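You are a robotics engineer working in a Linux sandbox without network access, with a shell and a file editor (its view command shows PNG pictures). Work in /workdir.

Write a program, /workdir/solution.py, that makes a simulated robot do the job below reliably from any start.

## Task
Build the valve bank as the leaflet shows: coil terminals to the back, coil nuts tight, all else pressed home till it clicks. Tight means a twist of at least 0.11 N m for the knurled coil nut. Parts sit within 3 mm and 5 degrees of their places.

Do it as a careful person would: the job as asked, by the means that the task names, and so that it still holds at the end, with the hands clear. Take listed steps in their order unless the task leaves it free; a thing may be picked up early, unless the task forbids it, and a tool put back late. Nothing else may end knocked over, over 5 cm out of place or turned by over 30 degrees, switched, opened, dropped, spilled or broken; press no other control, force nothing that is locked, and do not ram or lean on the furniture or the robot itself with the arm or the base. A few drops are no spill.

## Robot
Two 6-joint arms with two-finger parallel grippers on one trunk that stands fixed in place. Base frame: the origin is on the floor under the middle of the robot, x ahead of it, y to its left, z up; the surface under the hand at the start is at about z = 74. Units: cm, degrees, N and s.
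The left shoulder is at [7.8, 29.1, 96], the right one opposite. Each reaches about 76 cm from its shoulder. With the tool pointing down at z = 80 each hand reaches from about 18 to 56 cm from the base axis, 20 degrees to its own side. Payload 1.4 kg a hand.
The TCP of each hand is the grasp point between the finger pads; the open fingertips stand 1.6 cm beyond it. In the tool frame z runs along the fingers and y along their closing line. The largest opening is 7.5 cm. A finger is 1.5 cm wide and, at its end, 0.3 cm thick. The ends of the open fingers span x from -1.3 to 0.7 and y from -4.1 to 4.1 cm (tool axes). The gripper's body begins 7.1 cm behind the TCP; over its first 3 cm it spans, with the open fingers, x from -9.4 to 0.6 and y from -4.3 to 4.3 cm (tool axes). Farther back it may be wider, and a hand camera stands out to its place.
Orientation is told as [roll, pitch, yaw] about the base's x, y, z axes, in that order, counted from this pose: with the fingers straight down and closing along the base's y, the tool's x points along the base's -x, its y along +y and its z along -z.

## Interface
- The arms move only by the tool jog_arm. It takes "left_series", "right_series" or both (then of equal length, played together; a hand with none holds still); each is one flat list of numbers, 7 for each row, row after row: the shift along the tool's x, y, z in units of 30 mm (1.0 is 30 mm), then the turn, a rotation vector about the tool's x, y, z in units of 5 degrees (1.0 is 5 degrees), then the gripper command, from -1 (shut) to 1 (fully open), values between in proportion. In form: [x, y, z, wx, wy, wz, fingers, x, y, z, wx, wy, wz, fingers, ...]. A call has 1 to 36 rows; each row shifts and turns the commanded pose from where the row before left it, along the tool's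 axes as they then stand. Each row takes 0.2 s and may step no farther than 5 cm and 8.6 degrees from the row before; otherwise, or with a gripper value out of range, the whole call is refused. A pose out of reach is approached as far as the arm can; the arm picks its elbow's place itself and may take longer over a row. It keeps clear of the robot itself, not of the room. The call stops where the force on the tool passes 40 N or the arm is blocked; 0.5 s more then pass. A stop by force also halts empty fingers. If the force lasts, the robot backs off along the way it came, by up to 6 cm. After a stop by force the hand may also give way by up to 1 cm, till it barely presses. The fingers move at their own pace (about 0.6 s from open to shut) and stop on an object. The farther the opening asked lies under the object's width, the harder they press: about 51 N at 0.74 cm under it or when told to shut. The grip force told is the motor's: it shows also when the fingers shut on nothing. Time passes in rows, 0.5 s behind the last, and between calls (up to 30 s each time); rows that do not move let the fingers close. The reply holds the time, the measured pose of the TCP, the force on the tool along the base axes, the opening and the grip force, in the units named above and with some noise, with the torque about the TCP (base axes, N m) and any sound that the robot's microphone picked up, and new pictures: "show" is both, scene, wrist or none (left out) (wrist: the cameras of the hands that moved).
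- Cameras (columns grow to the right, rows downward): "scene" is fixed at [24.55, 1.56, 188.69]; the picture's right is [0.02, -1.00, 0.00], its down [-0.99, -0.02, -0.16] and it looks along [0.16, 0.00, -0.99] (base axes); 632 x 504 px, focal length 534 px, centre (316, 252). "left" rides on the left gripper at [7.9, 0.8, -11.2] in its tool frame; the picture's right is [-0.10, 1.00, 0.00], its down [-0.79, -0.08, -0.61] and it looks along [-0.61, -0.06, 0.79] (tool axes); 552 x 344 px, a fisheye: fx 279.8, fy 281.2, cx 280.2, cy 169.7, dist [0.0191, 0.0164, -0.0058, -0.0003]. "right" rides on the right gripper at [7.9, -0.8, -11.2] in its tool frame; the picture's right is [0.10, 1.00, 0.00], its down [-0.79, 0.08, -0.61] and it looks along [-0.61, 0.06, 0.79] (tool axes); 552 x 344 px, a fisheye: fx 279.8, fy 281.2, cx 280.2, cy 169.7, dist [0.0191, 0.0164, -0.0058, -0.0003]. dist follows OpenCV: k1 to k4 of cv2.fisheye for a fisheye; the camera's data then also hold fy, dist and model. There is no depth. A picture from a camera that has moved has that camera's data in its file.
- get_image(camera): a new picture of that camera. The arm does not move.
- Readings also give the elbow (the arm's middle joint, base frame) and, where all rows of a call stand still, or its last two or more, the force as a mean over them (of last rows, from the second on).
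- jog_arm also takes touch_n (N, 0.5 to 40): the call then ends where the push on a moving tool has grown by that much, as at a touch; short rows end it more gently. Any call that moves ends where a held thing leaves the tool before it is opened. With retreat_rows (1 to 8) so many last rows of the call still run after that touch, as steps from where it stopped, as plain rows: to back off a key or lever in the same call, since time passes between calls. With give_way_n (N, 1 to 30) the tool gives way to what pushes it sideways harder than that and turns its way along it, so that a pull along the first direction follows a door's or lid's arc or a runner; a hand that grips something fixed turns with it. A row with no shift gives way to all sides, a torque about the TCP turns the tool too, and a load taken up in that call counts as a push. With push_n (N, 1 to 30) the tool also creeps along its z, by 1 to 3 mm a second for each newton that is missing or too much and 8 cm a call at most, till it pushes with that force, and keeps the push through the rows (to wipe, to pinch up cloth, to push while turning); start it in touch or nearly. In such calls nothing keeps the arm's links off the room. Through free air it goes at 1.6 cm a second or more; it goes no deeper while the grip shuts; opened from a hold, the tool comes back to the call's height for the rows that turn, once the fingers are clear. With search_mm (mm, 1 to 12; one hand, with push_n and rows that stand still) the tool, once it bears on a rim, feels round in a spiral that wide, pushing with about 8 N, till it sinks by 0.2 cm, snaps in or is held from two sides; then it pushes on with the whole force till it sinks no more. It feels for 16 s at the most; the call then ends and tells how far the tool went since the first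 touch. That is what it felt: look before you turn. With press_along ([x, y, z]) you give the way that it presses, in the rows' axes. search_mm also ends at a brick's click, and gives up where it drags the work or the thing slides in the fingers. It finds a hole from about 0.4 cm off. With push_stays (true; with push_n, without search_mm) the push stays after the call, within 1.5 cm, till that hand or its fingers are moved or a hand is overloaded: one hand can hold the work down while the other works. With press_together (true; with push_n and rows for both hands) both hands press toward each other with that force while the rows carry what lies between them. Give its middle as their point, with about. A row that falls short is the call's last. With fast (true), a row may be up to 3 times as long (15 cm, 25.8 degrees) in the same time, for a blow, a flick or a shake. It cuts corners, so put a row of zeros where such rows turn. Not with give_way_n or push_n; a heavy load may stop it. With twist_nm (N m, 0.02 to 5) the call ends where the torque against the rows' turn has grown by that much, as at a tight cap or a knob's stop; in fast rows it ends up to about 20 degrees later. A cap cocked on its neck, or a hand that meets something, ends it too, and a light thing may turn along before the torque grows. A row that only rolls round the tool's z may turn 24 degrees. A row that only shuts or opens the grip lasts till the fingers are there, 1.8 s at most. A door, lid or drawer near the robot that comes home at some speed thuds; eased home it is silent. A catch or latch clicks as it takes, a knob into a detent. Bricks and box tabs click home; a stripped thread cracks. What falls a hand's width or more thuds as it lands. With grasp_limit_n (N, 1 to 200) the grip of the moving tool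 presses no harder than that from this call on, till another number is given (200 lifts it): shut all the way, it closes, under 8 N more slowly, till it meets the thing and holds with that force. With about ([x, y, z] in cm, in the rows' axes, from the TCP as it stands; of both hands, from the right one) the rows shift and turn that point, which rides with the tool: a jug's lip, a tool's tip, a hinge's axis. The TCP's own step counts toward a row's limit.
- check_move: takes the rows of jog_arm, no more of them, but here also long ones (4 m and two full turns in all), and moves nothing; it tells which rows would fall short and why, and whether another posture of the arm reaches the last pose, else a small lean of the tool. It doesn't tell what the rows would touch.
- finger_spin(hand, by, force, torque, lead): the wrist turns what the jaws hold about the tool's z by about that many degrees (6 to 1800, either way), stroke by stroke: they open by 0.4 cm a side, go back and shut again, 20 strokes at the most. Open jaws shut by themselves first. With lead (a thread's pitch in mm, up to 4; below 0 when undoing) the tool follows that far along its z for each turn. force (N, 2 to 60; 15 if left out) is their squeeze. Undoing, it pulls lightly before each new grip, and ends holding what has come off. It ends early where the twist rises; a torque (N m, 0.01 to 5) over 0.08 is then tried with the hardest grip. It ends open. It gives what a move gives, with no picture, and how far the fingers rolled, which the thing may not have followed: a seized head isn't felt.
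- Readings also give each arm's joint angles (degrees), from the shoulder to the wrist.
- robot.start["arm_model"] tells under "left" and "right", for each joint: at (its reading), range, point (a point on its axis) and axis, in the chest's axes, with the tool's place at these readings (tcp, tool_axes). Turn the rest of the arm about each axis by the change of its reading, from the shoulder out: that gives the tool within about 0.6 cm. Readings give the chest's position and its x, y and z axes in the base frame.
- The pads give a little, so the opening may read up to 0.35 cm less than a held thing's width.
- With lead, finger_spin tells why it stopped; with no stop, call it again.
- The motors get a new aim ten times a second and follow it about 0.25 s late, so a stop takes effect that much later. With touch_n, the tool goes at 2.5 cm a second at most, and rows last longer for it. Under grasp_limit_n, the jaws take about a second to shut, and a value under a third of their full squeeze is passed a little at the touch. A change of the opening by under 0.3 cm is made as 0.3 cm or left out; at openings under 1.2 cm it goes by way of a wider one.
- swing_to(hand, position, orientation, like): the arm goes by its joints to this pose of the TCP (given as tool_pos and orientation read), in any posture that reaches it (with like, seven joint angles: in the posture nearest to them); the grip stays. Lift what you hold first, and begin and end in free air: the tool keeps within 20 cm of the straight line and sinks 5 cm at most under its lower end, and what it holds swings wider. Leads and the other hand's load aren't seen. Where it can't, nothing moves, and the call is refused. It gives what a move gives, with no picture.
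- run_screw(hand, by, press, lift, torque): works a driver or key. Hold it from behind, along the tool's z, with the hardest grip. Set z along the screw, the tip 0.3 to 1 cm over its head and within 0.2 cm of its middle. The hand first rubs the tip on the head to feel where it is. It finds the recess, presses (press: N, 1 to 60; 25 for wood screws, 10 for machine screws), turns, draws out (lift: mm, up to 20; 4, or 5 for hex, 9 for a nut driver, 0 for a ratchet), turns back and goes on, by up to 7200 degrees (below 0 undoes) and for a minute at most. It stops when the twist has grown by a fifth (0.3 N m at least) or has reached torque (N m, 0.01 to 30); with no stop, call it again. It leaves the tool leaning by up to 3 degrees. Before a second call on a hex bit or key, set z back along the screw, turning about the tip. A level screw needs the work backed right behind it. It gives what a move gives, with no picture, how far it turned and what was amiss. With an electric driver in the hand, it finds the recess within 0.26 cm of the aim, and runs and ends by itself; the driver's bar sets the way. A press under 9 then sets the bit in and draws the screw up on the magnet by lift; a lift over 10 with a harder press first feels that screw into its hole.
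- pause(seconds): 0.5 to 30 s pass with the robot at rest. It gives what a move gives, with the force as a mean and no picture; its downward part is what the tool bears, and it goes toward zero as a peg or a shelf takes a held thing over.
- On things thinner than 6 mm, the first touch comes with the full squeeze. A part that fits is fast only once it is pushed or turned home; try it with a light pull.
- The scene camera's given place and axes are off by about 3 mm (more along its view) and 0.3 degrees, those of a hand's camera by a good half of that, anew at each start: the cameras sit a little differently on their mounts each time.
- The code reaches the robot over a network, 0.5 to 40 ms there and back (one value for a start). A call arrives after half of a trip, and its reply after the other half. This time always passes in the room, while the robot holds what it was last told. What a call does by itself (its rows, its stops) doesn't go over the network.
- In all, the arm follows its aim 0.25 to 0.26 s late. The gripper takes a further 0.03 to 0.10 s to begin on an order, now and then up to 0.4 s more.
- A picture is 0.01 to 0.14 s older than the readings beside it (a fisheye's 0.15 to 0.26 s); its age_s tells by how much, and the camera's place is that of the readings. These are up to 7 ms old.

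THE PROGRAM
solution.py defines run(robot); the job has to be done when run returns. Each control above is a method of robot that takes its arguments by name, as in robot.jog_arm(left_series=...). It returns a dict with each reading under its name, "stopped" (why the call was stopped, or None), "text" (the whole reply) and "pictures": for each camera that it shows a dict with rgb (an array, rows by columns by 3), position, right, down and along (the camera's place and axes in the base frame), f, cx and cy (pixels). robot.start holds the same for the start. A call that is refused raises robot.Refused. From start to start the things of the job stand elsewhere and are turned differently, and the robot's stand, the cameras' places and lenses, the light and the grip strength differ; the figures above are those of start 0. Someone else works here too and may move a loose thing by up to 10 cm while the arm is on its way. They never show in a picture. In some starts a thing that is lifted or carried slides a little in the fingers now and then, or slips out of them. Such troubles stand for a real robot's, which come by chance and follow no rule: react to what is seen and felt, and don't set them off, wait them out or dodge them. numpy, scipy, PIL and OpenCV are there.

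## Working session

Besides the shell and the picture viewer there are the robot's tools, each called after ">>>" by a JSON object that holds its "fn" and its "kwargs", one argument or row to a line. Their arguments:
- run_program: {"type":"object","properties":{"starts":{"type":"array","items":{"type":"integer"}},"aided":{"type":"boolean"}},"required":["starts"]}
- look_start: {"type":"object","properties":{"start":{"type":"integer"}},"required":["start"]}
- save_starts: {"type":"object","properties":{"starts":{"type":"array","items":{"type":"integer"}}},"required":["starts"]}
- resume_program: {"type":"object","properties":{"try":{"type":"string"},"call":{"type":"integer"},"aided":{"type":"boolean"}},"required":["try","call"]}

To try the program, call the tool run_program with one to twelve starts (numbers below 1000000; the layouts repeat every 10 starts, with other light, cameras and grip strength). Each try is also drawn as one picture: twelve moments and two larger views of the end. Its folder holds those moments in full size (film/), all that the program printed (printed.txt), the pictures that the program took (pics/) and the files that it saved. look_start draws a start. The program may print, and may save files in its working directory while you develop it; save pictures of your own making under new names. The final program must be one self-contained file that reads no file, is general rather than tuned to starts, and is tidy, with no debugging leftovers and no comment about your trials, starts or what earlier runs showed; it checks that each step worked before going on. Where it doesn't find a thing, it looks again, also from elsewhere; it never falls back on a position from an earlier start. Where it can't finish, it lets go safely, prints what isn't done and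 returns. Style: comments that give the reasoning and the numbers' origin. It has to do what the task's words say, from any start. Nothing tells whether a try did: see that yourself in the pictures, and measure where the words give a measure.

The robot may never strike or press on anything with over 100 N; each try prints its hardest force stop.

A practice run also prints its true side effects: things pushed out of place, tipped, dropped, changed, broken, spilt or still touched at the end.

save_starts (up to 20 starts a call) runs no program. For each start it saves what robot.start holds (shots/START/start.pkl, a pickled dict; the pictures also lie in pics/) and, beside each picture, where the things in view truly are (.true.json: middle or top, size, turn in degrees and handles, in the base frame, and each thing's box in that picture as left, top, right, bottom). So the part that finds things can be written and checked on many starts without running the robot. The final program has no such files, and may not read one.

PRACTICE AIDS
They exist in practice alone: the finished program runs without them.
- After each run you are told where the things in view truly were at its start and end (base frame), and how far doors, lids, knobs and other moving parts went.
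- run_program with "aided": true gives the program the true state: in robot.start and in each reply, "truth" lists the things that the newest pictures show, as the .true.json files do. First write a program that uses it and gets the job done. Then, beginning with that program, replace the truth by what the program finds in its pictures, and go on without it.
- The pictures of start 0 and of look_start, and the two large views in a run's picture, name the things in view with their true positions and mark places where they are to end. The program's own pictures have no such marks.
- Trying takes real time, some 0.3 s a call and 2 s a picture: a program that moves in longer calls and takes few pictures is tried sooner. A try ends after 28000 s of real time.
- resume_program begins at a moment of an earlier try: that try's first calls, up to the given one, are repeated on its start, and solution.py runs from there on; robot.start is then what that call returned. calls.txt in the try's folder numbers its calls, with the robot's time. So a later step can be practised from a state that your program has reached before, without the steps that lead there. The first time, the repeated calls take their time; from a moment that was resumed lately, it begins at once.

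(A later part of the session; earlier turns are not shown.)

```bash
cd /workdir; cat src/f_room.py src/g_plan.py
```

```text
# ---------------------------------------------------------------- the bench
CELL, CORNER, CELLS = 0.2, np.array([-10.0, -110.0]), (550, 1000)      # the height map's grid


def cells(points):
    index = np.clip((points[..., :2] - CORNER) / CELL + 0.5, 0, np.array(CELLS) - 1).astype(int)
    return index[..., 0], index[..., 1]


def height_map(things):
    """The top of the bench and of these things, cell by cell."""
    out = np.full(CELLS, TABLE, np.float32)
    for thing in things:
        rim = cells(carry(thing.pose, thing.kind.solid.points))
        i, j = np.mgrid[rim[0].min():rim[0].max() + 1, rim[1].min():rim[1].max() + 1].reshape(2, -1)
        eyes = np.column_stack([CORNER[0] + i * CELL, CORNER[1] + j * CELL, np.full(len(i), 150.0)])
        drop = thing.kind.solid.cast(carry(inverse(thing.pose), eyes), np.tile(-thing.pose[2, :3], (len(i), 1)))[0]
        out[i, j] = np.maximum(out[i, j], 150 - drop)
    return out


def widened(heights, margin):
    size = 2 * int(round(margin / CELL)) + 1
    return cv2.dilate(heights, cv2.getStructuringElement(cv2.MORPH_ELLIPSE, (size, size)))


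class Thing:
    """Something on the bench, with its best known pose."""

    def __init__(self, kind, place):
        self.kind, self.pose = kind, place
        self.vague = kind is STOPPER            # whether a close look has yet to show where its stem points

    @property
    def middle(self):
        return carry(self.pose, self.kind.solid.middle)


def shapes(things):
    return [(thing.kind.solid, thing.pose) for thing in things]


class Bench:
    """What lies where. The manifold, as the scene camera first shows it, fixes the frame for both arms."""

    def __init__(self, picture):
        # The bench is 80 by 120 cm, with the manifold near its middle and square to it.
        finder = Finder(picture, [], lambda p: (np.abs(p[..., 0] - 54) < 36) & (np.abs(p[..., 1] + 8) < 50))
        _, match, place = finder.search(MANIFOLD, (50, -8), 20, yaws=np.arange(-15, 16, 3))
        for _ in range(2):
            fit = Fit(picture, [(MANIFOLD.solid, place)], [], place[:3, 3], spread(1, 1, 0.01, 0.01, 0.01, 3), reach=8)
            place = fit.motion @ place
        if match < 1 or fit.share < 0.5:
            raise Snag("the manifold is not in sight")
        self.manifold = Thing(MANIFOLD, place)
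        self.fixed, self.built, self.loose = [self.manifold], [], []
        self.finder, self.floor = finder, height_map(self.fixed)
        self.mirages = []           # parts that a close look did not bear out
        self.failed = []            # tool poses at which a grip or a drag went wrong

    def covers(self, points):
        return (np.abs(points[..., 0] - 54) < 36) & (np.abs(points[..., 1] - self.manifold.pose[1, 3]) < 59)

    def things(self, *but):
        return [thing for thing in self.fixed + self.built + self.loose if thing not in but]

    def at_hand(self, kind):
        return [thing for thing in self.loose if thing.kind is kind]

    def is_new(self, thing, chances=1):
        """Whether no such part is known here, nor has been looked for in vain so often."""
        known, missed = [sum(t.kind is thing.kind and norm(t.middle - thing.middle) < 1.7 for t in things)
                         for things in (self.things(), self.mirages)]
        return not known and missed < chances

    def shunned(self, tools):
        """A price for tool poses like those that went wrong before."""
        return sum(4.0 * (norm(tools[:, :3, 3] - tool[:3, 3]) < 3) * (norm(turn_of(inverse(tool) @ tools)) < 25) for tool in self.failed)

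    def free_spots(self, thing, count):
        """Well spread spots near the robot, and well inside the bench, where a part can be set down with the most room."""
        free = ndimage.distance_transform_edt(height_map(self.things(thing)) < TABLE + 0.1) * CELL - thing.kind.solid.radius
        across = np.arange(-45, 46.0) + self.manifold.pose[1, 3]
        spots = np.stack(np.meshgrid(np.arange(28, 45.0), across, [TABLE]), axis=-1).reshape(-1, 3)
        room, out = free[cells(spots)], []
        merit = np.where(room > 0.8, np.minimum(room, 5) - np.abs(spots - [36, 0, 0]) @ [0.05, 0.03, 0], -np.inf)
        while len(out) < count and merit.max() > -np.inf:
            out.append(spots[merit.argmax()])
            merit[norm(spots - out[-1]) < 7] = -np.inf
        return np.array(out)

    def search(self, finder, kind, spot, reach, rests=None):
        """As Finder.search, on the bench and on whatever else near the spot could bear a part."""
        found = []
        for level in np.unique(self.floor[cells(lattice(spot, 1.5, 1.5))].round(1)) if kind is not RACK else [TABLE]:
            score, match, place = finder.search(kind, spot, reach, rests, level=level)
            borne = kind is RACK or abs(self.floor[cells(carry(place, kind.solid.middle))] - level) < 0.2
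            found.append((score * (1 if borne else 0.6), match, place))
        return max(found, key=lambda f: f[0])

    def find(self, finder, kind, count, centre, reach, least):
        """Adds up to so many things of a kind that a picture shows within reach of a spot, with the least match."""
        spots = finder.seeds(kind, kind.paint, centre, reach)[:5 * count + 2]
        found = [self.search(finder, kind, spot, 1 + kind.solid.radius / 3) for spot in spots]
        for _, match, place in sorted(found, key=lambda f: -f[0]):
            thing = Thing(kind, place)
            # The bank's shaded channels and glints mimic parts with a match of up to 1.5.
            if count and match > (least if kind is RACK or self.floor[cells(thing.middle)] == TABLE else 1.7) and self.is_new(thing):
                log('   found',kind.name,thing.middle,round(match,2),kind.rest_of(place)) #DEBUG
                slack = spread(0.3, 0.3, 0.01, 0.01, 0.01, 4)
                thing.pose = Fit(finder.picture, shapes([thing]), finder.known, thing.middle, slack, 4, 1.5).motion @ place
                (self.fixed if kind is RACK else self.loose).append(thing)
                count -= 1

    def survey(self, picture, wanted):
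        """Finds the leaflet, the rack and the wanted kinds anew: clear and big ones first, so that they explain their pixels."""
        centre, before = self.manifold.pose[:3, 3] + [4, 0, 0], self.loose
        self.finder = finder = Finder(picture, shapes([self.manifold] + self.built), self.covers)
        leaflet = finder.search(LEAFLET, centre + [24, 0, 0], 16, yaws=np.arange(-12, 13, 3))[2]
        self.fixed, self.loose = [self.manifold, Thing(LEAFLET, leaflet), Thing(PLATFORM, np.eye(4))], []
        finder.known = shapes(self.things())
        self.find(finder, RACK, 1, centre, 60, 0.35)
        self.floor = height_map([t for t in self.fixed + self.built if t.kind in (MANIFOLD, RACK, PLATE, *VALVES)])
        for least, kind in itertools.product((1.25, 0.35), sorted(dict.fromkeys(wanted), key=lambda k: -k.bulk * (k is not NUT_KIND))):
            # Rather than a faint match, take a part that was seen here before and has not been missed since.
            for thing in before if least < 1 else []:
                if thing.kind is kind and len(self.at_hand(kind)) < wanted.count(kind) and self.is_new(thing):
                    log('   found',kind.name,thing.middle,'kept',kind.rest_of(thing.pose)) #DEBUG
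                    self.loose.append(thing)
            finder.known = shapes(self.things())
            if len(self.at_hand(kind)) < wanted.count(kind):
                self.find(finder, kind, wanted.count(kind) - len(self.at_hand(kind)), centre, 60, least)
        finder.known = shapes(self.things())

    def suspects(self, kind):
        """Spots where the last survey shows something like a part: a list for the open bench, and one for the rest."""
        paint = "steel" if kind is NUT_KIND else kind.paint             # a nut on its edge shows no hole
        spots = self.finder.seeds(kind, paint, self.manifold.pose[:3, 3] + [4, 0, 0], 60)
        taken = widened(height_map(self.things()), 0.8) > TABLE
        return [[spot for spot in spots if taken[cells(spot)] == near][:6] for near in (False, True)]

# ---------------------------------------------------------------- grips
# Spots on a finger's inner face (tool x, z) that may meet a part, and a price for lying near the edge.
PADS = [(0.2, 1.25, 2.5), (-0.1, 1.1, 1.2), (-0.37, 1.14, 1.5), (-0.35, 0.9, 1.2), (-0.15, 0.6, 0.4), (-0.5, 0.1, 0.0)]
ROUND = np.arange(0.0, 360, 15)


class Grips:
    """The ways to hold a kind of part, as poses of the tool in the part's frame.

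    Each family is a closing axis, a width, the points to grip, a price, and whether the part can be fitted so held.
    """

    def __init__(self, *families):
        rows = []
        for axis, width, points, price, fits in families:
            across = unit(np.cross(axis, EZ if abs(axis[2]) < 0.5 else EY))
            for sign, point, (x, z, edge) in itertools.product((1, -1), points, PADS):
                frame = pose(np.column_stack([across, sign * axis, np.cross(across, sign * axis)]), point)
                rows += [(tool, point, width, price + edge, fits) for tool in frame @ spin(EY, np.arange(0.0, 360, 10)) @ shift(-x, 0, -z)]
        self.tools, self.points, self.widths, self.prices, self.fits = map(np.array, zip(*rows))


def stem_grips(width, heights, length):
    return Grips((EY, width, [(0, 0, z) for z in heights], 0, True), (EZ, length, [(0, 0, length / 2)], 7, False))


VALVE_GRIPS = Grips((EY, 2.2, [(-0.2, 0, 1.8)], 0, True), (EY, 2.2, [(-2.4, 0, 2.0), (2.4, 0, 2.0)], 5, False),
                    (EZ, BODY, [(-1.3, 0, 1.4)], 0, False), (EZ, BODY, [(-2.7, y, 1.4) for y in both(0.3)], 4, False),
                    (EX, 0.78, [(TUBE, 0, 4.3), (TUBE, 0, 5.0)], 1, False),
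                    *[(axis, 0.78, [(TUBE, 0, 4.6)], 5, False) for axis in unit(np.array([(1, 1, 0), (1, -1, 0)]))])
GRIPS = {PLATE: Grips((EY, 2.2, [(0, 0, 1.1)], 0, True), (EY, 2.2, [(-2.4, 0, 1.1), (2.4, 0, 1.1)], 5, False),
                      (EZ, 1.78, [(x, 0, 0.9) for x in (-2.4, 0, 2.4)], 2, False)),
         COIL_KIND: Grips((EY, 2.14, [(0, 0, 1.6)], 0, True), (EZ, 2.52, [(0, 0, 1.3)], 2, False)),
         NUT_KIND: Grips((EY, 2.05, [(0, 0, 0.65), (0, 0, 0.85)], 0, True), (EZ, NUT, [(0, 0, 0.6)], 2, False)),
         STOPPER: stem_grips(1.27, [2.05], 2.8), SILENCER: stem_grips(1.78, [3.1], 5.04),
         NIPPLE: stem_grips(1.74, [2.45], 5.02), GAUGE: Grips((EY, 3.9, [(0, 0, 3.25)], 0, True)),
         **dict.fromkeys(VALVES, VALVE_GRIPS)}


def hand_points():
    """Points round the fingers' rims (x, z, thickness), and on the gripper's body, its motor and the camera."""
    corners = np.array([(0.63, -5.1, 2.3), (0.63, -1.1, 0.67), (0.58, 1.6, 0.3), (-0.8, 1.6, 0.3),
                        (-2.52, -1.1, 0.67), (-4.87, -5.1, 2.3)])
    rim = np.vstack([np.linspace(a, b, int(norm(b - a) / 0.65) + 1, endpoint=False) for a, b in zip(corners, corners[1:])])

    def block(*spans):
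        grid = np.stack(np.meshgrid(*[np.linspace(a, b, int((b - a) / 2.3) + 2) for a, b in spans]), axis=-1).reshape(-1, 3)
        return grid[np.isclose(grid[:, :, None], spans).any(axis=(1, 2))]

    camera = carry(shift(7.9, 0, -11.2) @ spin(EY, -37.7), block(both(1.15), both(2.4), (-2.4, 0.7)))
    return rim, np.vstack([block((-9.4, 0.8), both(4.6), (-10, -7.0)), block((-6, 0.6), both(4.3), (-7.0, -5.1)),
                           block((-8.6, -0.2), both(4.2), (-21, -12)), block((2, 6.5), both(1.5), (-13, -11)), camera])


FINGER_RIM, HAND_BODY = hand_points()
SHUT_BODY = HAND_BODY * np.where((HAND_BODY[:, 2:] > -7) * EY, 2.4 / 4.3, 1)     # with the fingers' roots drawn in
WRIST_MOTOR = carry(spin(EZ, ROUND[::3]), [(3.0, 0, 9.0)])[:, 0]      # its end, in the fifth joint's frame


def finger_points(tools, widths, gaps, swept=True):
    """Points of both fingers, opened by a gap a side; if swept, also where they pass as they shut."""
    x, z, thick = FINGER_RIM.T
    gaps = np.broadcast_to(gaps, widths.shape)[:, None]
    inner = 0 * thick + (0.1 if swept else gaps) + 0 * gaps
    y = widths[:, None] / 2 + np.hstack([inner, (inner + gaps + thick) / 2, gaps + thick])
    y = np.hstack([y, -y])
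    return carry(tools, np.stack([np.tile(x, 6) + 0 * y, y, np.tile(z, 6) + 0 * y], axis=-1))


def lowest_tip(tools):
    """Height of the fingers' lowest corner, for level closing lines."""
    return carry(tools, [(0.58, 0, 1.6), (-0.8, 0, 1.6)])[..., 2].min(axis=-1)


def headroom(heights, points):
    return (points[..., 2] - heights[cells(points)]).min(axis=-1)


class Space:
    """Prices for tool poses among some things; the hand comes and goes vertically, so a height map serves.

    lift is how far above each pose the arm has to reach as well.
    """

    def __init__(self, things, support, lift=0.0):
        heights, self.lift = height_map(things), shift(0, 0, lift)
        # What is no higher than the part's support may be touched; the rest needs a margin from above too.
        self.near = [(widened(heights + 0.6 * m * (heights > support + 0.1), m), price) for m, price in ((0.2, 0), (0.4, 3), (0.8, 1))]
        self.far = [(widened(heights, m) + 0.8 * m, price) for m, price in ((0.8, 0), (1.4, 3), (2.4, 0.7))]

    def price(self, arm, tools, widths, gaps):
        q = arm.joints_for(np.array([tools, self.lift @ tools]))
        room, elbow = arm.room(q).min(axis=0), q[..., 2].min(axis=0)
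        # Best are a slight lean toward the camera, which then sees the part well, and joints far from their ends.
        lean = np.degrees(np.arcsin(np.clip(-tools[:, 2, 0], -1, 1)))
        out = np.maximum(1 - room / 15, 0) ** 2 * 4 + ((lean - 10) / 30) ** 2
        # A nearly straight elbow magnifies the friction in the force reading, and under 40 degrees leaves less than 1 cm.
        out = np.where((room > 1) & (elbow > 28), out + np.maximum(60 - elbow, 0) ** 2 / 220 + 0.7 * np.maximum(40 - elbow, 0), np.inf)
        live = np.flatnonzero(out < np.inf)
        for some in np.array_split(live, len(live) // 3000 + 1) if len(live) else []:
            body = np.hstack([carry(tools[some], HAND_BODY if widths.any() else SHUT_BODY), carry(arm.frames(q[0, some])[4], WRIST_MOTOR)])
            for maps, points in ((self.near, finger_points(tools[some], widths[some], gaps[some])), (self.far, body)):
                where = cells(points)
                for heights, price in maps:
                    out[some] += np.where((points[..., 2] < heights[where]).any(axis=1), price or np.inf, 0)
        return out


def underside(kind, place):
    return carry(place, kind.solid.points)[:, 2].min()


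@functools.lru_cache(None)
def usable(kind, up):
    """The grips that come from above, close about level and miss the part, when this way of its frame is up.

    Each comes with a price, which is high if the fingers pass within 0.8 cm over the part.
    """
    grips, up, out = GRIPS[kind], unit(np.array(up, float)), []
    slant = np.abs(grips.tools[:, :3, 1] @ up)
    for g in np.flatnonzero((grips.tools[:, :3, 2] @ up < -0.3) & (slant < (0.3 if kind.round else 0.1))):
        points = np.vstack([finger_points(grips.tools[[g]], grips.widths[[g]], 0.25, False)[0], carry(grips.tools[g], HAND_BODY)])
        points = points[norm(np.cross(points - kind.solid.middle, up)) < kind.solid.radius]
        air = kind.solid.cast(points + 30 * up, np.tile(-up, (len(points), 1)))[0].min() - 30 if len(points) else np.inf
        if air > 0.3:
            out.append((g, 8 * (air < 0.8)))
    return out


class Options:
    """Every way for either arm to hold a part at any of some poses, with its price.

    skews lean the hand a little more, and tilt and turn it off the part's faces; the shutting fingers then right the part.
    """

    def __init__(self, arms, space, kind, places, gaps=(0.7,), skews=((0, 0, 0),)):
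        grips, low, rows = GRIPS[kind], underside(kind, places[0]), []
        pairs = [(k, *way) for k, place in enumerate(places) for way in usable(kind, tuple(place[2, :3].round(2)))]
        k, g, tight = np.array(pairs, int).reshape(-1, 3).T
        square, centre = places[k] @ grips.tools[g], carry(places[k], grips.points[g, None])[:, 0]
        for lean, tilt, yaw in skews:
            about = pose(turn(tilt * unit(np.cross(square[:, :3, 1], EZ)) + yaw * EZ) @ turn(-lean * square[:, :3, 1]), centre)
            tools = about @ shift(-centre) @ square
            some = np.flatnonzero(lowest_tip(tools) > low - 0.02)
            for (a, arm), gap_ in itertools.product(enumerate(arms), gaps):
                wide = np.full(len(some), gap_ + 0.02 * (abs(tilt) + abs(yaw)))
                price = space.price(arm, tools[some], grips.widths[g[some]], wide)
                price += 3 * (gap_ < 0.5) + 0.25 * (abs(tilt) + abs(yaw)) + 8 * np.abs(square[some, 2, 1]) + tight[some]
                rows += [(a, k[i], g[i], w, p, tools[i], bool(tilt or yaw)) for i, w, p in zip(some, wide, price) if p < np.inf]
        columns = list(zip(*rows)) or [()] * 7
        self.arm, self.place, self.grip = [np.array(c, int) for c in columns[:3]]
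        self.gap, self.price, self.tool, self.skewed = [np.array(c) for c in columns[3:]]
        self.places, self.space, self.size = places, space, (len(arms), len(grips.tools))

    def widest(self, arm, option, width):
        """The gap a side that leaves most room for error at no more risk; on its way down the hand drifts by up to 0.6 cm."""
        gaps = np.array([1.4, 1.05, self.gap[option]])
        return gaps[self.space.price(arm, self.tool[[option] * 3], np.full(3, width), gaps).argmin()]

    def by_grip(self, extra=0.0):
        """The lowest price for each arm and grip."""
        out = np.full(self.size, np.inf)
        np.minimum.at(out, (self.arm, self.grip), self.price + extra)
        return out

    def best(self, arm, grip, extra=0.0):
        return np.argmin(np.where((self.arm == arm) & (self.grip == grip), self.price + extra, np.inf))


def alike(kind, place):
    """The poses that a round part cannot be told apart in."""
    return place @ spin(EZ, ROUND if kind.round else ROUND[:1])


def swept(prices, count):
    """The worst price met from each of the ROUND places on through so many more, clockwise."""
    return np.max([np.roll(prices, k, axis=-1) for k in range(count + 1)], axis=0)


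def pick_options(arms, others, thing, skewed=False):
    skews = list(itertools.product((0, 2.5, 5), (0, 13, -13), (0, 18, -18))) if skewed else [(0, 0, 0)]
    space = Space(others, underside(thing.kind, thing.pose))
    return Options(arms, space, thing.kind, alike(thing.kind, thing.pose), (0.7, 0.35), skews)


def pick_price(arms, others, thing, skewed=False):
    picks = pick_options(arms, others, thing, skewed)
    return (picks.price + GRIPS[thing.kind].prices[picks.grip]).min(initial=np.inf)


class Plan:
    """The cheapest chain of grips from the bench to a part's seat, setting it down on the way where need be."""

    STEP = 14.0         # the price of one more setting down and picking up

    def __init__(self, bench, arms, thing, step):
        self.bench, self.arms, self.thing = bench, arms, thing
        self.others, self.grips = bench.things(thing), GRIPS[thing.kind]
        seats = alike(thing.kind, step.start)
        ends = Options(arms, Space(self.others, step.support, step.lift), thing.kind, seats, (0.6, 0.35))
        table = np.full(ends.size + (len(seats),), np.inf)
        # Fingertips that reach nearly down to the seat would take the push off the part.
        low = 8 * np.maximum(step.support + 0.5 - lowest_tip(ends.tool.reshape(-1, 4, 4)), 0)
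        np.minimum.at(table, (ends.arm, ends.grip, ends.place), ends.price + low)
        self.finish = swept(table, step.run).min(axis=-1) + np.where(self.grips.fits, 0, np.inf)
        self.rests, self.stops, self.onward, self.put = [], None, None, np.full(self.finish.shape, np.inf)

    def add_stops(self):
        """Prices setting the part down, at any free spot, yaw and way up, by what it then takes to finish."""
        kind, now = self.thing.kind, self.thing.pose
        rest = kind.rest_of(now)
        self.put[:] = np.inf
        self.rests = rests = sorted({0, rest}) if rest < kind.usual else range(len(kind.rests))
        places, states, risks = [], [], []
        for spot, k in itertools.product(self.bench.free_spots(self.thing, 10 if len(rests) < 3 else 5), rests):
            same = kind.round and abs(kind.rests[k][2, 2]) > 0.99
            states += list(len(places) + np.arange(len(ROUND)) * (not same))
            places += list(shift(spot) @ spin(EZ, ROUND) @ kind.rests[k])
            risks += [0.04 * norm(spot - now[:3, 3]) + 8 * (k >= kind.usual)] * len(ROUND)
        stops = self.stops = Options(self.arms, Space(self.others, TABLE), kind, np.array(places))
        state, risk = np.array(states)[stops.place], np.array(risks)[stops.place]
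        for _ in range(4):
            value = np.full(len(places), np.inf)
            rest_of_way = np.minimum(self.finish, self.put)[stops.arm, stops.grip]
            np.minimum.at(value, state, stops.price + self.grips.prices[stops.grip] + rest_of_way)
            self.onward = value[state] + risk + self.STEP
            self.put = stops.by_grip(self.onward)

    def choose(self, favour, aside, limit):
        """How to pick the part up where it lies now: the options, the best one's index, and whether it goes home.

        With aside it is to be set down in any case. Gives None where no hand can take it for the limit's price.
        """
        for stage in range(aside, 3):
            if stage == 1 and self.thing.kind.rest_of(self.thing.pose) not in self.rests:
                self.add_stops()
            if stage != 1 or aside:
                picks = pick_options(self.arms, self.others, self.thing, skewed=stage == 2)
            if not len(picks.price):
                continue
            home = np.where(picks.skewed | aside, np.inf, self.finish[picks.arm, picks.grip])
            total = picks.price + self.grips.prices[picks.grip] + np.minimum(home, self.put[picks.arm, picks.grip])
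            total[picks.price > limit] = np.inf
            best = np.argmin(total + favour(picks))
            if total[best] < self.STEP + 2 if stage == 0 else picks.price[best] < 9 and total[best] < np.inf:
                break
        if not len(picks.price) or total[best] == np.inf:
            return None
        self.total=total[best] #DEBUG
        return picks, best, home[best] <= self.put[picks.arm[best], picks.grip[best]]
```

```bash
cd /workdir; sed -n 1,290p src/h_hand.py
```

```text
# ---------------------------------------------------------------- the hands
LOOSE = spread(0.3, 0.3, 0.02, 0.2, 0.2, 6)             # how far a part at rest may be from where it is thought
SEATED = spread(0.05, 0.05, 0.04, 1.0, 0.5, 0.7)
EXACT = spread(0.01, 0.01, 0.01, 0.03, 0.03, 0.03)
FINGERTIP = np.array([0.2, 0, 1.6])
PITCH = 0.125                                           # cm that a nut sinks in a turn, as the pictures show


def resting(kind, place, level):
    """The pose at rest on this level that is nearest to a measured one."""
    down = -place[2, :3]
    if kind.round:
        place = place @ spin(EZ, np.degrees(np.arctan2(down[1], down[0])))
    rest = kind.rests[kind.rest_of(place)]
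    twist = place[:3, :3] @ rest[:3, :3].T
    yaw = np.degrees(np.arctan2(twist[1, 0] - twist[0, 1], twist[0, 0] + twist[1, 1]))
    return shift(*carry(place, kind.solid.middle)[:2], level) @ spin(EZ, yaw) @ rest


def tip_poses(spot, roll=0):
    """Tool poses, by lean and ROUND yaw, whose fingertips reach down to a spot."""
    tools = spin(EZ, ROUND) @ DOWN @ spin(EY, -np.arange(-20.0, 61 if roll else 51, 5))[:, None] @ spin(EZ, roll) @ shift(-FINGERTIP)
    tools[..., :3, 3] += spot - np.multiply.outer(lowest_tip(tools), EZ)
    return tools


class Hand(Arm):
    """An arm that knows the bench and what it holds."""

    def __init__(self, robot, side):
        super().__init__(robot, side)
        self.bench, self.thing, self.calibrated = None, None, False
        self.held, self.pinch, self.clarity = None, None, 0.0       # the part's pose and gripped point in the tool

    def own_shapes(self):
        """What of the hand and its load can hide things from its camera."""
        load = [(self.thing.kind.solid, self.tool @ self.held)] if self.thing else []
        return [(finger_shape(self.width), self.tool), (RAIL, self.tool)] + load

    def check_load(self):
        if self.thing and self.width < 0.3:
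            self.bench.loose.remove(self.thing)
            self.thing = None
            raise Snag("the part slipped out of the fingers")

    def prices(self, space, tools, width, gap_):
        """Space.price for any array of tool poses."""
        flat = tools.reshape(-1, 4, 4)
        return space.price(self, flat, np.full(len(flat), width), np.full(len(flat), gap_)).reshape(tools.shape[:-2])

    # -- going about

    def route(self, goal, opening, margin):
        """Joint postures up from here, and over and down to a goal posture, as low over the bench as is safe."""
        things = self.bench.things(self.thing) if self.bench else []
        # Whatever someone else may have moved is no higher than a standing valve.
        heights = np.maximum(widened(height_map(things), margin + 0.4) + margin, TABLE + TIP + 0.5)
        points = np.vstack([HAND_BODY, *finger_points(np.eye(4), np.array([self.width, opening or self.width]), 0.0)]
                           + ([carry(self.held, self.thing.kind.solid.points[::5]) + [0, 0, 1]] if self.thing else []))

        def above(q):
            tool = self.true_pose(q)
            ups = shift(np.outer(np.arange(0, 0.99 - min(headroom(heights, carry(tool, points)), 0)), EZ)) @ tool
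            column = self.joints_for(ups)[1:]
            return np.vstack([q, column[np.cumprod(self.room(column) > -2).astype(bool)]])

        up, down = above(self.q), above(goal)[::-1]
        over = np.linspace(up[-1], down[0], int(np.abs(down[0] - up[-1]).max() / 4) + 2)
        # Where the straight way in the joints is too low, the shoulder lifts the whole arm over it.
        lifts = np.arange(0, 70, 1.5)
        low = headroom(heights, carry(self.true_pose(over[:, None] - lifts[:, None] * np.eye(6)[1]), points)) < -0.3
        need = (low * (lifts + 1.5)).max(axis=1)
        over[:, 1] -= np.minimum(np.maximum.accumulate(need), np.maximum.accumulate(need[::-1])[::-1])
        return np.vstack([up[2::2], over[:1]]), np.vstack([over[1:], down[1::2], goal])

    def travel(self, goal, opening=None, margin=1.6):
        """Goes to a tool pose or posture. Friction alone can trip the force stop, so a stop is tried again."""
        goal = goal if goal.ndim == 1 else self.joints_for(goal)
        if self.room(goal) < -5:
            raise Snag("out of reach")
        for tries in range(3):
            up, onward = self.route(goal, opening, margin + tries)
            self.follow(up, 2.0 / (1 + tries))
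            if not self.halted:
                self.follow(onward, 3.5 / (1 + tries), grip=None if opening is None else opening / 3.75 - 1)
            self.check_load()
            if not self.halted:
                return
        raise Snag("the arm was stopped on its way")

    def hover(self, tool, height, opening):
        """Goes so high above a tool pose, or as much higher as the opened fingers need to be clear of everything."""
        points = finger_points(shift(0, 0, height) @ tool, np.array([opening]), 0.0)[0]
        short = -headroom(widened(height_map(self.bench.things()), 0.8) + 0.5, points)
        self.travel(self.raised(tool, height + max(short, 0)), opening)

    def rise(self, height):
        self.follow(self.line(self.raised(self.true_pose(self.q), height)), 1.5 if height > 0 else 0.8, rest=2 * (height < 0))

    def park(self):
        goal = PARK * [self.outward, 1, 1, 1, 1, 1]
        if np.abs(self.q - goal).max() > 6:
            self.travel(goal, margin=3.0)

    def view(self, centre, height, yaw, lean):
        """A picture of a spot from above, turned by yaw from the way that the arm reaches out."""
        facing = np.degrees(np.arctan2(*(centre - self.base)[1::-1]))
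        # For a far spot the hand first leans more, up to 35 degrees, and then stays back.
        steps = np.arange(40.0)
        tools = shift(centre + height * EZ) @ spin(EZ, facing + yaw) @ shift(-8, 0, 0) @ DOWN @ spin(EY, -np.minimum(lean + 4 * steps, 35))
        nearer = self.joints_for(shift(np.outer(np.maximum(steps - 6, 0), unit((self.base - centre) * [1, 1, 0]))) @ tools)
        self.travel(nearer[np.argmax((self.room(nearer) > 8) & (nearer[:, 2] > 45))], 7.5, 3.0)
        return self.look()

    def calibrate(self):
        """Looks at its own fingers and at the manifold from three sides, which fixes most of the arm's unknowns."""
        for height, yaw, lean in ((14, 0, 10), (12, 45, 25), (12, -45, 20)):
            picture = self.view(self.bench.manifold.pose[:3, 3] + [0, 8 * self.outward, 0], height, yaw, lean)
            self.observe(picture, self.own_shapes()[:1], self.own_shapes()[1:], self.tool[:3, 3], 9 * EXACT, carried=True)
            self.calibrated |= self.see_bank(picture)
        if not self.calibrated:
            raise Snag("the hand camera does not find the manifold")

    # -- looking

    def others(self, *but):
        return shapes(self.bench.things(self.thing, *but)) + self.own_shapes()

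    def see_bank(self, picture):
        manifold = self.bench.manifold
        # The fit turns about the piece of the manifold that is nearest to the hand.
        centre = carry(manifold.pose, [0, np.clip(carry(inverse(manifold.pose), self.tool[:3, 3])[1], -15, 15), DECK])
        return self.observe(picture, shapes([manifold]), self.others(manifold), centre, EXACT, least=0.45) is not None

    def see_seat(self, picture, step):
        """The motion from where a step's seat should be to where the picture shows it, or None."""
        seen, hosts = self.see_bank(picture), [host.thing for host in step.hosts]
        fit = hosts and self.observe(picture, shapes(hosts), self.others(*hosts), hosts[0].pose[:3, 3], SEATED)
        return fit.motion if fit else np.eye(4) if seen else None

    def see_fitted(self, picture, step):
        """How far a part lies off its seat (cm and degrees), or None if it is not there."""
        motion = self.see_seat(picture, step)
        if motion is None:
            return None
        best = 0.38, None
        for high in np.arange(0, min(step.depth, 1.3) + 0.1, 0.4):
            place = motion @ shift(0, 0, high) @ step.seat
            fit = Fit(picture, [(step.kind.solid, place)], self.others(step.thing), place[:3, 3], spread(0.07, 0.07, 0.2, 2, 2, 3), 4, 2)
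            if fit.share > best[0] and fit.count > 20:
                best = fit.share, gap(motion @ step.seat if step.hosts else step.seat, fit.motion @ place)
                log('      fitted',step.name,high,fit.share,fit.count,best[1]); self.fits.append(fit) #DEBUG
        return best[1]

    def see_tilt(self, picture, step, things):
        """Degrees by which a valve and the things on it lean; 0 if they do not show clearly."""
        self.see_bank(picture)
        best = 0.5, 0.0
        for tilt in step.seat @ spin(EX, np.array([0.0, 3, -3])) @ inverse(step.seat):
            group = [(solid, tilt @ place) for solid, place in shapes(things)]
            fit = Fit(picture, group, self.others(*things), step.seat[:3, 3], spread(0.05, 0.05, 0.05, 2, 0.5, 0.7), 4, 3)
            best = max(best, (fit.share, norm(turn_of(fit.motion @ tilt)[:2])))
        say('    tilt',step.name,best[0],best[1],[x[1:] for x in truths(self.reply,things[0].middle,1.5) if 'bank valve' in x[0]]) #DEBUG
        return best[1]

    def see_loose(self, picture, thing, reach):
        """Finds a part anew within reach of where it was; tells whether it is there."""
        kind, others = thing.kind, self.others(thing)
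        level, starts = underside(kind, thing.pose), [(thing.pose, np.zeros(3), 0.45 if reach else 0.33)]
        finder = Finder(picture, others, self.bench.covers)
        place = finder.identify(thing, reach, level)[0] if reach else None
        if place is not None:
            if kind is STOPPER:
                thing.vague = finder.two_faced(kind, place) and (thing.vague or place[:3, 2] @ thing.pose[:3, 2] < 0.7)
            guess = (carry(place, kind.solid.middle) - thing.middle) * [1, 1, 0]
            log('      find',kind.name,guess,np.argmax(-kind.downs@place[2,:3])) #DEBUG
            # A part that lies about where it was thought serves as a landmark for the arm.
            found = (shift(-guess) @ place, guess, 0.38) if norm(guess) < 1.2 else (place, guess * 1e-6, 0.38)
            # Seen from low down, colours may mislead; then the outline is sought where the part was.
            starts.insert(0, found)
        for place, guess, least in starts:
            fit = self.observe(picture, [(kind.solid, place)], others, carry(place, kind.solid.middle), LOOSE, guess, least=least)
            if fit is not None:
                thing.pose = resting(kind, fit.motion @ place, level)
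                return True
        return False

    def sight(self, picture, thing):
        """As see_loose within 2 cm, with the manifold as a landmark if it is near."""
        if norm(thing.middle - self.bench.manifold.middle) < 25:
            self.see_bank(picture)
        return self.see_loose(picture, thing, 2.0)

    def see_held(self, picture, slack, slides=(0.0, 0.6, 1.2, 1.8, -0.5)):
        """Measures how the part lies in the fingers, also if it has slid or swung; slack is in the bench's axes."""
        self.check_load()
        solid, place, centre = self.thing.kind.solid, self.tool @ self.held, carry(self.tool, self.pinch)
        others = self.others()[:-1]
        # The pads leave it free only to slide along them and to turn about the closing line.
        pads = np.linalg.inv(spread(9, 0.04, 9, 0.5, 20, 0.5 if self.width > 1 else 5, axes=self.tool))
        down, best = unit(np.cross(self.tool[:3, 1], np.cross(self.tool[:3, 1], EZ))), (0.0, None, 0.0)
        for swing, slide in itertools.product((0, 12, -12, 25, -25), slides):
            start = pose(turn(swing * self.tool[:3, 1]), centre + slide * down) @ shift(-centre) @ place
            doubt = slack + (spread(0.15, 0.15, 0.3, 4, 4, 4) if swing or slide else 0)
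            fit = Fit(picture, [(solid, start)], others, centre, np.linalg.inv(np.linalg.inv(doubt) + pads), 8, 2)
            # A change has to match clearly better than no change.
            merit = fit.share * fit.count / (fit.count + 20) - 0.08 * bool(swing or slide) - 0.005 * abs(swing)
            if merit > best[0]:
                best = merit, fit.motion @ start, fit.share
                log('      held',swing,slide,round(fit.share,2),fit.count,gap(place,best[1])); self.fits.append(fit) #DEBUG
            if best[2] > 0.78 * self.clarity:
                break
        if best[2] > 0.3:
            self.held, self.clarity = inverse(self.tool) @ best[1], max(best[2], 0.5)
        return best[2] > 0.3

    def see_collar(self, picture):
        """Tells whether a nut's collar, which has to face down, is on the side that was thought; it shows best in the fingers."""
        fits = [Fit(picture, [(NUT_KIND.solid, self.tool @ held)], self.others()[:-1], carry(self.tool, self.pinch),
                    spread(0.15, 0.04, 0.2, 0.5, 3, 0.5, axes=self.tool), 8, 2) for held in (self.held, self.held @ OVER[NUT_KIND])]
        log('      collar',fits[0].share,fits[1].share) #DEBUG
        return fits[1].share < max(fits[0].share + 0.05, 0.4)

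    # -- picking up and setting down

    def grasp(self, thing, tool, point, width, gap_):
        """From above the part: goes down round a point of it, looks once more, shuts, and measures the hold.

        Tells whether it holds the part as planned.
        """
        level, offset = underside(thing.kind, thing.pose), inverse(thing.pose) @ tool
        pinch, before = carry(inverse(tool), point), thing.middle
        self.open(width + 2 * gap_)
        self.follow(self.line(self.raised(tool, 3.0)), 2.0)
        if not self.see_loose(self.look(), thing, 0):
            raise Snag("the part is not where it was")
        goal = shift(thing.middle - before) @ tool
        self.poise(self.raised(goal, 3.0), pinch, 0, 0.6, 0.3 * gap_ + 0.05, 3)
        self.rise(goal[2, 3] + 0.5 - self.tool[2, 3])
        # Where the fingertips come close to the bench, they go on till they touch it, which tells the height best.
        air = finger_points(goal, np.array([width]), gap_, False)[..., 2].min() - level
        touched = air < 0.3
        self.poise(goal, pinch, *((0.5, 0.45) if touched else (0, 0.2)), 0.14, 3)
        if touched:
            self.lower(self.tool[2, 3] - goal[2, 3] + air + 0.8, pinch)
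            self.relax()
        low = finger_points(self.tool, np.array([self.width]), 0.0, False)[..., 2].min()
        log('      touch',touched,air,low-level) #DEBUG
        miss = gap(goal, self.tool)
        if miss[2] > 0.6 or norm(miss[:2]) > 0.7:
            log('    landed',miss) #DEBUG
            raise Snag("a finger has landed on something")
        self.shut()
        log('    grasp',thing.kind.name,'width',self.width,width,self.reply[self.side+'_finger_force'],gap(self.tool,goal)) #DEBUG
        # The pads give 0.15 cm at most; the next size of any part is a fifth more or less.
        if not width - 0.3 < self.width < 1.15 * width:
            self.open(max(self.width, width) + 2 * gap_)
            raise Snag("the fingers missed the part")
        held = inverse(shift(0, 0, level - low if touched and low - level < 0.5 else 0) @ self.tool) @ thing.pose
        # Shutting squares the part to the pads and centres it between them.
        centre, closing = carry(held @ inverse(thing.pose), point + thing.middle - before), (held @ offset)[:3, 1]
        self.thing, self.pinch, self.clarity = thing, centre * [1, 0, 1], 0.5
        self.held = pose(turn(np.degrees(np.cross(closing, EY))), self.pinch) @ shift(-centre) @ held
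        picture = self.look()
        self.see_held(picture, spread(0.3, 0.3, 0.04 if touched else 0.15, 1.5, 1.5, 5), [0.0])
        if thing.kind is NUT_KIND and not self.see_collar(picture):
            thing.pose = resting(NUT_KIND, self.tool @ self.held @ OVER[NUT_KIND], level)
            self.let_go(gap_)
        return self.thing is not None

    def let_go(self, gap_):
        self.relax()
        self.open(self.width + 0.1 + 2 * gap_)
        self.thing = None

    def set_down(self, place, tool, gap_):
        """Puts the part on a place, with the hand about at this tool pose."""
        thing = self.thing
        if thing.kind.round:
            roll = inverse(place) @ tool @ self.held
            place = place @ spin(EZ, np.degrees(np.arctan2(roll[1, 0] - roll[0, 1], roll[0, 0] + roll[1, 1])))
        self.travel(self.raised(place @ inverse(self.held), 2.5))
        self.see_held(self.look(), spread(0.08, 0.08, 0.3, 3, 3, 3))
        goal = place @ inverse(self.held)
        if headroom(height_map(self.bench.things(thing)), carry(goal, HAND_BODY)) < 0.1:
            raise Snag("the part has swung in the fingers")
        self.poise(goal, self.pinch, 0.8, 0.6, 0.4, 4)
        self.lower(self.tool[2, 3] - goal[2, 3] + 1.0, self.pinch)
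```

```bash
cd /workdir; sed -n 291,545p src/h_hand.py
```

```text
        self.check_load()
        thing.pose = resting(thing.kind, self.tool @ self.held, TABLE)
        self.let_go(gap_)

    def put_away(self):
        """Sets the part down at a free spot, however it lies in the fingers."""
        kind, others = self.thing.kind, self.bench.things(self.thing)
        rests = np.vstack([alike(kind, rest) for rest in kind.rests])
        spots = shift(self.bench.free_spots(self.thing, 6))
        places = spots[:, None, None] @ spin(EZ, ROUND)[:, None] @ rests
        tools = places @ inverse(self.held)
        # Fingertips that stand out below the part leave it a little way to fall.
        fall = np.maximum(TABLE + 0.1 + np.abs(tools[..., 2, 1]) * (self.width / 2 + 1) - lowest_tip(tools), 0)
        tools[..., 2, 3] += fall
        prices = self.prices(Space(others, TABLE), tools, self.width, 0.7) + 10 * fall + 20 * np.abs(tools[..., 2, 1])
        prices += 8 * (np.arange(len(rests)) >= len(rests) * kind.usual / len(kind.rests))
        best = np.unravel_index(prices.argmin(), prices.shape)
        self.set_down(shift(0, 0, fall[best]) @ places[best], tools[best], 0.7)

    def drag_pose(self, space, thing, way):
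        """The price and pose for moving a part along a way with the shut fingers, and how hard they are to bear down."""
        kind, heights, ahead, level = thing.kind, height_map([thing]), unit(way), underside(thing.kind, thing.pose)
        centre, height = np.r_[CORNER + CELL * np.array(ndimage.center_of_mass(heights - TABLE)), level], heights.max() - level
        # The fingers come down behind the part, with their flat edge or either back toward it. Best they lean along
        # the way, as a rake does; leaning across it they get less far, since the wrist gives.
        leans, rolls = np.arange(-57.5, 58, 5), DOWN @ spin(EZ, np.array([180.0, 90, 270]))
        beside = np.vstack([spin(EX, leans)[:, None] @ rolls, spin(EY, leans[leans > 0])[:, None] @ rolls]).reshape(-1, 4, 4)
        # The tips go down to the bench or, which needs less reach, only 0.45 cm below the part's far edge.
        beside, tips = np.tile(beside, (2, 1, 1)), np.repeat([0.1, height - 0.45], len(beside))
        dearer = 5 * np.abs(beside[:, 1, 2]) + 3 * (tips > 0.1)
        beside = spin(EZ, np.degrees(np.arctan2(ahead[1], ahead[0]))) @ beside
        beside[:, 2, 3] = level + tips - finger_points(beside, np.zeros(len(beside)), 0.0)[..., 2].min(axis=1)
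        # Their middle line passes behind the part's middle, at half its height or 0.8 cm.
        along = (level + np.maximum(min(height / 2, 0.8), tips) - beside[:, 2, 3]) / beside[:, 2, 2]
        beside[:, :2, 3] = centre[:2] - along[:, None] * beside[:, :2, 2]
        backs = shift(-np.outer(np.arange(1, 9, 0.2), ahead))[:, None] @ beside
        touch = headroom(widened(heights, 0.4), finger_points(backs.reshape(-1, 4, 4), np.zeros(len(beside) * len(backs)), 0.0)) < 0
        beside = backs[np.argmin(touch.reshape(len(backs), -1), axis=0), np.arange(len(beside))]
        # A drag by the top needs the least reach, but the tips often slip, and a small part may tip over.
        atop = np.vstack([tip_poses(centre - min(0.35 * kind.solid.radius, 0.6) * ahead, roll) for roll in (0, 60, -60, 90, -90)])
        atop = atop.reshape(-1, 4, 4)
        atop[:, 2, 3] -= headroom(widened(heights, 0.2), finger_points(atop, np.zeros(len(atop)), 0.0))
        tools = np.vstack([beside, atop])
        prices = self.prices(space, np.array([shift(share * way) @ tools for share in np.linspace(0, 1, 5)]), 0.0, 0.0).max(axis=0)
        prices += self.bench.shunned(tools) + np.r_[dearer, np.full(len(atop), 10 if kind is PLATE else 16)]
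        return prices.min(), tools[prices.argmin()], 1.5 if prices.argmin() < len(beside) else 6.0

    def drag(self, thing, goal, way, force):
        """Slides a part along a way with the shut fingertips, which bear down with so many N."""
        before = thing.middle
        self.hover(goal, 3.0, 1.5)
        self.see_loose(self.look(), thing, 0)
        goal = shift(thing.middle - before) @ goal
        self.shut()
        self.poise(goal, FINGERTIP, 1.0, 0.5, 0.15, 10)
        self.lower(self.tool[2, 3] - goal[2, 3] + 0.9, FINGERTIP)
        log('    drag',way,force,gap(goal,self.tool),self.reply[self.side+'_ft_force']) #DEBUG
        self.bench.failed.append(goal)
        self.follow(self.line(shift(way) @ self.true_pose(self.q)), 0.6, push=force, rest=2)
        log('    dragged',gap(goal,self.tool),self.reply[self.side+'_ft_force'],self.halted) #DEBUG
        self.relax()
        self.rise(3.0)

    # -- fitting

    def way_in(self, space, step):
        """The pose, and the gap to open by, at which the part as it is really held is best put on its seat."""
        seats, best = alike(step.kind, step.start), (np.inf, None, None)
        tools = seats @ inverse(self.held)
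        # If the fingertips land up to 0.4 cm before the part is home, a push on its top does the rest.
        tools = shift(np.outer(np.clip(step.support + 0.1 - lowest_tip(tools), 0, 0.4), EZ)) @ tools
        for gap_, extra_price in ((0.6, 0), (0.35, 3), (0.15, 8)):
            prices = self.prices(space, tools, self.width, gap_) + extra_price
            prices = np.minimum(swept(prices, step.run), prices + 20)
            if prices.min() < best[0]:
                best = prices.min(), seats[prices.argmin()], gap_
        if best[0] == np.inf:
            raise Snag("the part sits askew in the fingers")
        return best[1:]

    def offer(self, step, beyond):
        """Lines the part up just above its seat, or so many cm beyond it as the camera looks, and lowers it.

        Gives the seat as last seen and the gap to open by.
        """
        space = Space(self.bench.things(self.thing), step.support, step.lift)
        start, gap_ = self.way_in(space, step)
        entry = shift(0, 0, step.lift)
        hover = self.over(entry @ start @ inverse(self.held), self.held[:3, 3], 2.3)
        if norm(gap(self.tool, hover)[:3]) > 2.5 or norm(gap(self.tool, hover)[3:]) > 10:
            self.travel(hover)
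        motion, sure = np.eye(4), False
        for k in range(6):
            picture, before = self.look(), self.held
            seen = self.see_seat(picture, step)
            motion = motion if seen is None else seen
            sure = self.see_held(picture, spread(0.05, 0.05, 0.3, 2, 2, 2)) and (sure or seen is not None)
            if norm(gap(before, self.held) / [1, 1, 1, 15, 15, 15]) > 0.35:
                gap_ = self.way_in(space, step)[1]
            aside = shift(beyond * unit((start[:3, 3] - picture.pose[:3, 3]) * [1, 1, 0]))
            goal, tip = aside @ entry @ motion @ start @ inverse(self.held), self.held[:3, 3]
            if not self.poise(goal, tip, 0.65, 0.35, 0.07 if k < 2 else 0.1, 10 if step.kind.round else 0.8) and (sure or k):
                break
        if not sure:
            raise Snag("the part or its seat is not in sight")
        log('    entry',k,gap(entry@motion@start,self.tool@self.held)) #DEBUG
        self.lower(self.tool[2, 3] - goal[2, 3] + 1.2, tip)
        self.check_load()
        return motion @ step.seat, gap_

    def arc(self, axis, tool, angles):
        """Joint postures that swing a tool pose round a vertical axis, as far as the arm can follow."""
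        path = self.joints_for(shift(axis) @ spin(EZ, angles) @ shift(-axis) @ tool)
        return path[np.cumprod(self.room(path) > -1).astype(bool)]

    def twist(self, axis, angle, **options):
        """Turns what it grips clockwise, by the angle at most; tells how far it got."""
        before, path = self.tool, self.arc(axis, self.tool, np.linspace(0, -angle, int(angle / 7) + 2)[1:])
        if len(path):
            self.follow(path, **options)
        return -gap(before, self.tool)[5]

    def catch(self, step, seat):
        """Starts a nut on its thread, which takes it within a quarter turn; a light pull then tells whether it has."""
        tip = self.held[:3, 3]
        self.press(tip, (3, 5))
        self.twist(seat[:3, 3], 100, push=4, rest=2)
        self.relax()
        before = self.tool[2, 3]
        self.send(self.paced([self.pressing(-3, tip)]), rest=1)
        log('      pull',self.tool[2,3]-before,gap(seat,self.tool@self.held),self.reply[self.side+'_ft_force']) #DEBUG
        return self.tool[2, 3] - before < 0.45

    def enter(self, step, seat):
        """Presses a part into its seat, feeling round for it if need be; tells whether it is in."""
        def inside():
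            self.check_load()
            return self.clicked() or step.depth - (self.tool @ self.held - seat)[2, 3] > np.clip(step.depth / 2 - 0.25, 0, 0.7)

        tip = self.held[:3, 3]
        self.press(tip, (4, 8))
        if not inside():
            self.send([], rest=6, push_n=8, search_mm=4, press_along=(-self.tool[2, :3]).tolist())
            log('      search',carry(self.tool,tip)-seat[:3,3],self.reply['time']) #DEBUG
        if inside() or step.depth == PIN:
            self.press(tip, (8, 12) if step.kind is COIL_KIND else (12, 16, 20, 24))
        if inside() and not self.clicked():
            # The part may have slid up the fingers rather than into its seat.
            self.relax()
            self.see_held(self.look(), spread(0.05, 0.05, 0.2, 2, 2, 2), (0.0, -0.5, -1.0))
        return inside()

    def insert(self, step):
        """Puts the held part on its seat, lets go and draws back; tells whether it clicked."""
        thing, kind, self.heard = self.thing, step.kind, ""
        # One camera tells distance worst, to some 1.5 mm, so further tries are made nearer and farther.
        for beyond in (0, -0.14, 0.14, -0.28, 0.28):
            seat, gap_ = self.offer(step, beyond)
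            home = self.catch(step, seat) if kind is NUT_KIND else self.enter(step, seat)
            say('    pressed',step.name,home,self.clicked(),gap(seat, self.tool @ self.held)) #DEBUG
            if home:
                break
            self.relax()
            self.rise(2.0)
        else:
            raise Snag("the part does not find its seat")
        self.let_go(gap_)
        thing.pose, step.thing = step.seat, thing
        self.bench.loose.remove(thing)
        self.bench.built.append(thing)
        self.rise(np.clip(carry(step.start, kind.solid.middle * 2)[2] + 0.8 - lowest_tip(self.tool), 2.0, 3.5))
        return self.clicked() and kind is not NUT_KIND

    def tap_pose(self, step):
        """The price and pose for pushing a part home with the shut fingertips, and their point that bears on it."""
        top = (-0.2, 0, BODY) if step.kind in VALVES else (-1.15 * (step.kind is COIL_KIND), 0, 2 * step.kind.solid.middle[2])
        spot = carry(step.seat, top)
        tools = tip_poses(spot + 0.1 * EZ).reshape(-1, 4, 4)
        # Leaning fingers bear with their lower edge, which goes on the part's middle.
        leans = np.degrees(np.arcsin(-tools[:, 2, 0]))
        edges = FINGERTIP * EZ + np.outer(np.clip(leans / 15, -0.45, 0.45), EX)
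        tools[:, :2, 3] += (spot - carry(tools, edges[:, None])[:, 0])[:, :2]
        # At a lean of 10 degrees the tips are right under the wrist, so the push is straightest and can be hardest.
        prices = self.prices(Space(self.bench.things(), spot[2]), tools, 0.0, 0.0) + np.abs(leans - 10) / 5 + self.bench.shunned(tools)
        return prices.min(), tools[prices.argmin()], edges[prices.argmin()]

    def tap(self, step):
        """Pushes a part that stands proud home; tells whether it clicked."""
        (_, tool, edge), self.heard = self.tap_pose(step), ""
        say('    tap',self.side,_,'lean',np.degrees(np.arcsin(-tool[2,0])),'yaw',np.degrees(np.arctan2(-tool[0,1],tool[1,1]))) #DEBUG
        self.travel(self.over(tool, edge, 3.5), 2.5)
        motion = self.see_seat(self.look(), step)
        goal = shift(0, 0, min(step.depth, 1.0)) @ (tool if motion is None else motion @ tool)
        self.shut()
        self.poise(goal, edge, 0.7, 0.5, 0.1, 10)
        self.lower(self.tool[2, 3] - goal[2, 3] + 1.5, edge)
        self.press(edge, (5, 10, 15) if step.kind is COIL_KIND else (5, 10, 15, 20, 24, 28))
        self.relax()
        self.rise(3.0)
        self.open(4.5)
        self.bench.failed += [tool] * (not self.clicked())
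        return self.clicked()

    def stroke_pose(self, step):
        """The price, starting pose and angle of the best stroke that turns a nut."""
        # The fingertips stay 0.35 cm above the coil, which leaves them 0.85 cm of the nut.
        tools = tip_poses(step.seat[:3, 3] + 0.35 * EZ)
        prices = self.prices(Space(self.bench.things(step.thing), step.support), tools, 2.05, 0.9)
        prices = np.array([swept(prices, count) + 60 / count for count in range(2, 12)])
        count, lean, yaw = np.unravel_index(prices.argmin(), prices.shape)
        return prices.min(), tools[lean, yaw], 15.0 * (count + 2)

    def tighten(self, step, high):
        """Runs a nut down stroke by stroke and pulls it tight.

        Even a few N against the tube lever its valve over. So each grip is lined up with care and kept light,
        until the nut is nearly down; from then on a stroke ends at a twist well above the 0.11 N m asked.
        """
        _, start, span = self.stroke_pose(step)
        say('    stroke',_,span,np.degrees(np.arcsin(-start[2,0])),np.degrees(np.arctan2(-start[0,1],start[1,1]))) #DEBUG
        self.travel(self.over(start, FINGERTIP, 2.0), 3.8)
        motion, misses, stops = np.eye(4), 0, 0
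        for _ in range(int(3600 / span) + 6):
            step.thing.pose = shift(0, 0, high) @ step.seat
            seen = self.see_seat(self.look(), step)
            motion = motion if seen is None else seen
            axis = carry(motion, step.seat[:3, 3])
            goal = shift(axis - step.seat[:3, 3] + max(high - 0.25, 0) * EZ) @ start
            self.poise(shift(0, 0, 0.08) @ goal, FINGERTIP, 0, 0.2, 0.16, 10)
            turned, last, self.heard = 0.0, high < 0.02, ""
            e0=gap(goal,self.tool) #DEBUG
            if -0.2 < self.tool[2, 3] - goal[2, 3] < 0.4 and norm(gap(self.tool, goal)[:2]) < 0.5:
                self.shut(200 if last else 12)
            if 1.7 < self.width < 2.2:
                w0=self.width #DEBUG
                turned = self.twist(axis, span, push=1.5, **({"twist_nm": 0.25} if last else {}))
                stops = stops + 1 if "torque" in self.halted and (turned < 15 or not stops) else int("torque" in self.halted)
                high = max(high - turned / 360 * PITCH * (self.width > 1.7), 0)
            misses = misses + 1 if self.width < 1.7 or self.width > 2.2 else 0
            log('    stroke',round(high,2),e0[:3],'turned',turned,'z',self.tool[2,3]-goal[2,3],self.width,stops,self.heard,[x[1:] for x in truths(self.reply,axis,2) if 'nut' in x[0]]) #DEBUG
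            self.relax()
            self.open(3.8)
            if stops >= 2 or misses >= 3 or "pop" in self.heard:
                break
            # The open fingers go back a little higher, so that they clear the coil.
            back = np.linspace(-turned, 0, int(abs(turned) / 7) + 2)
            self.follow(self.arc(axis, self.over(goal, FINGERTIP, 0.6), back))
        step.thing.pose = step.seat
        self.rise(2.0)
        if stops < 2:
            raise Snag("the nut does not come tight")
```

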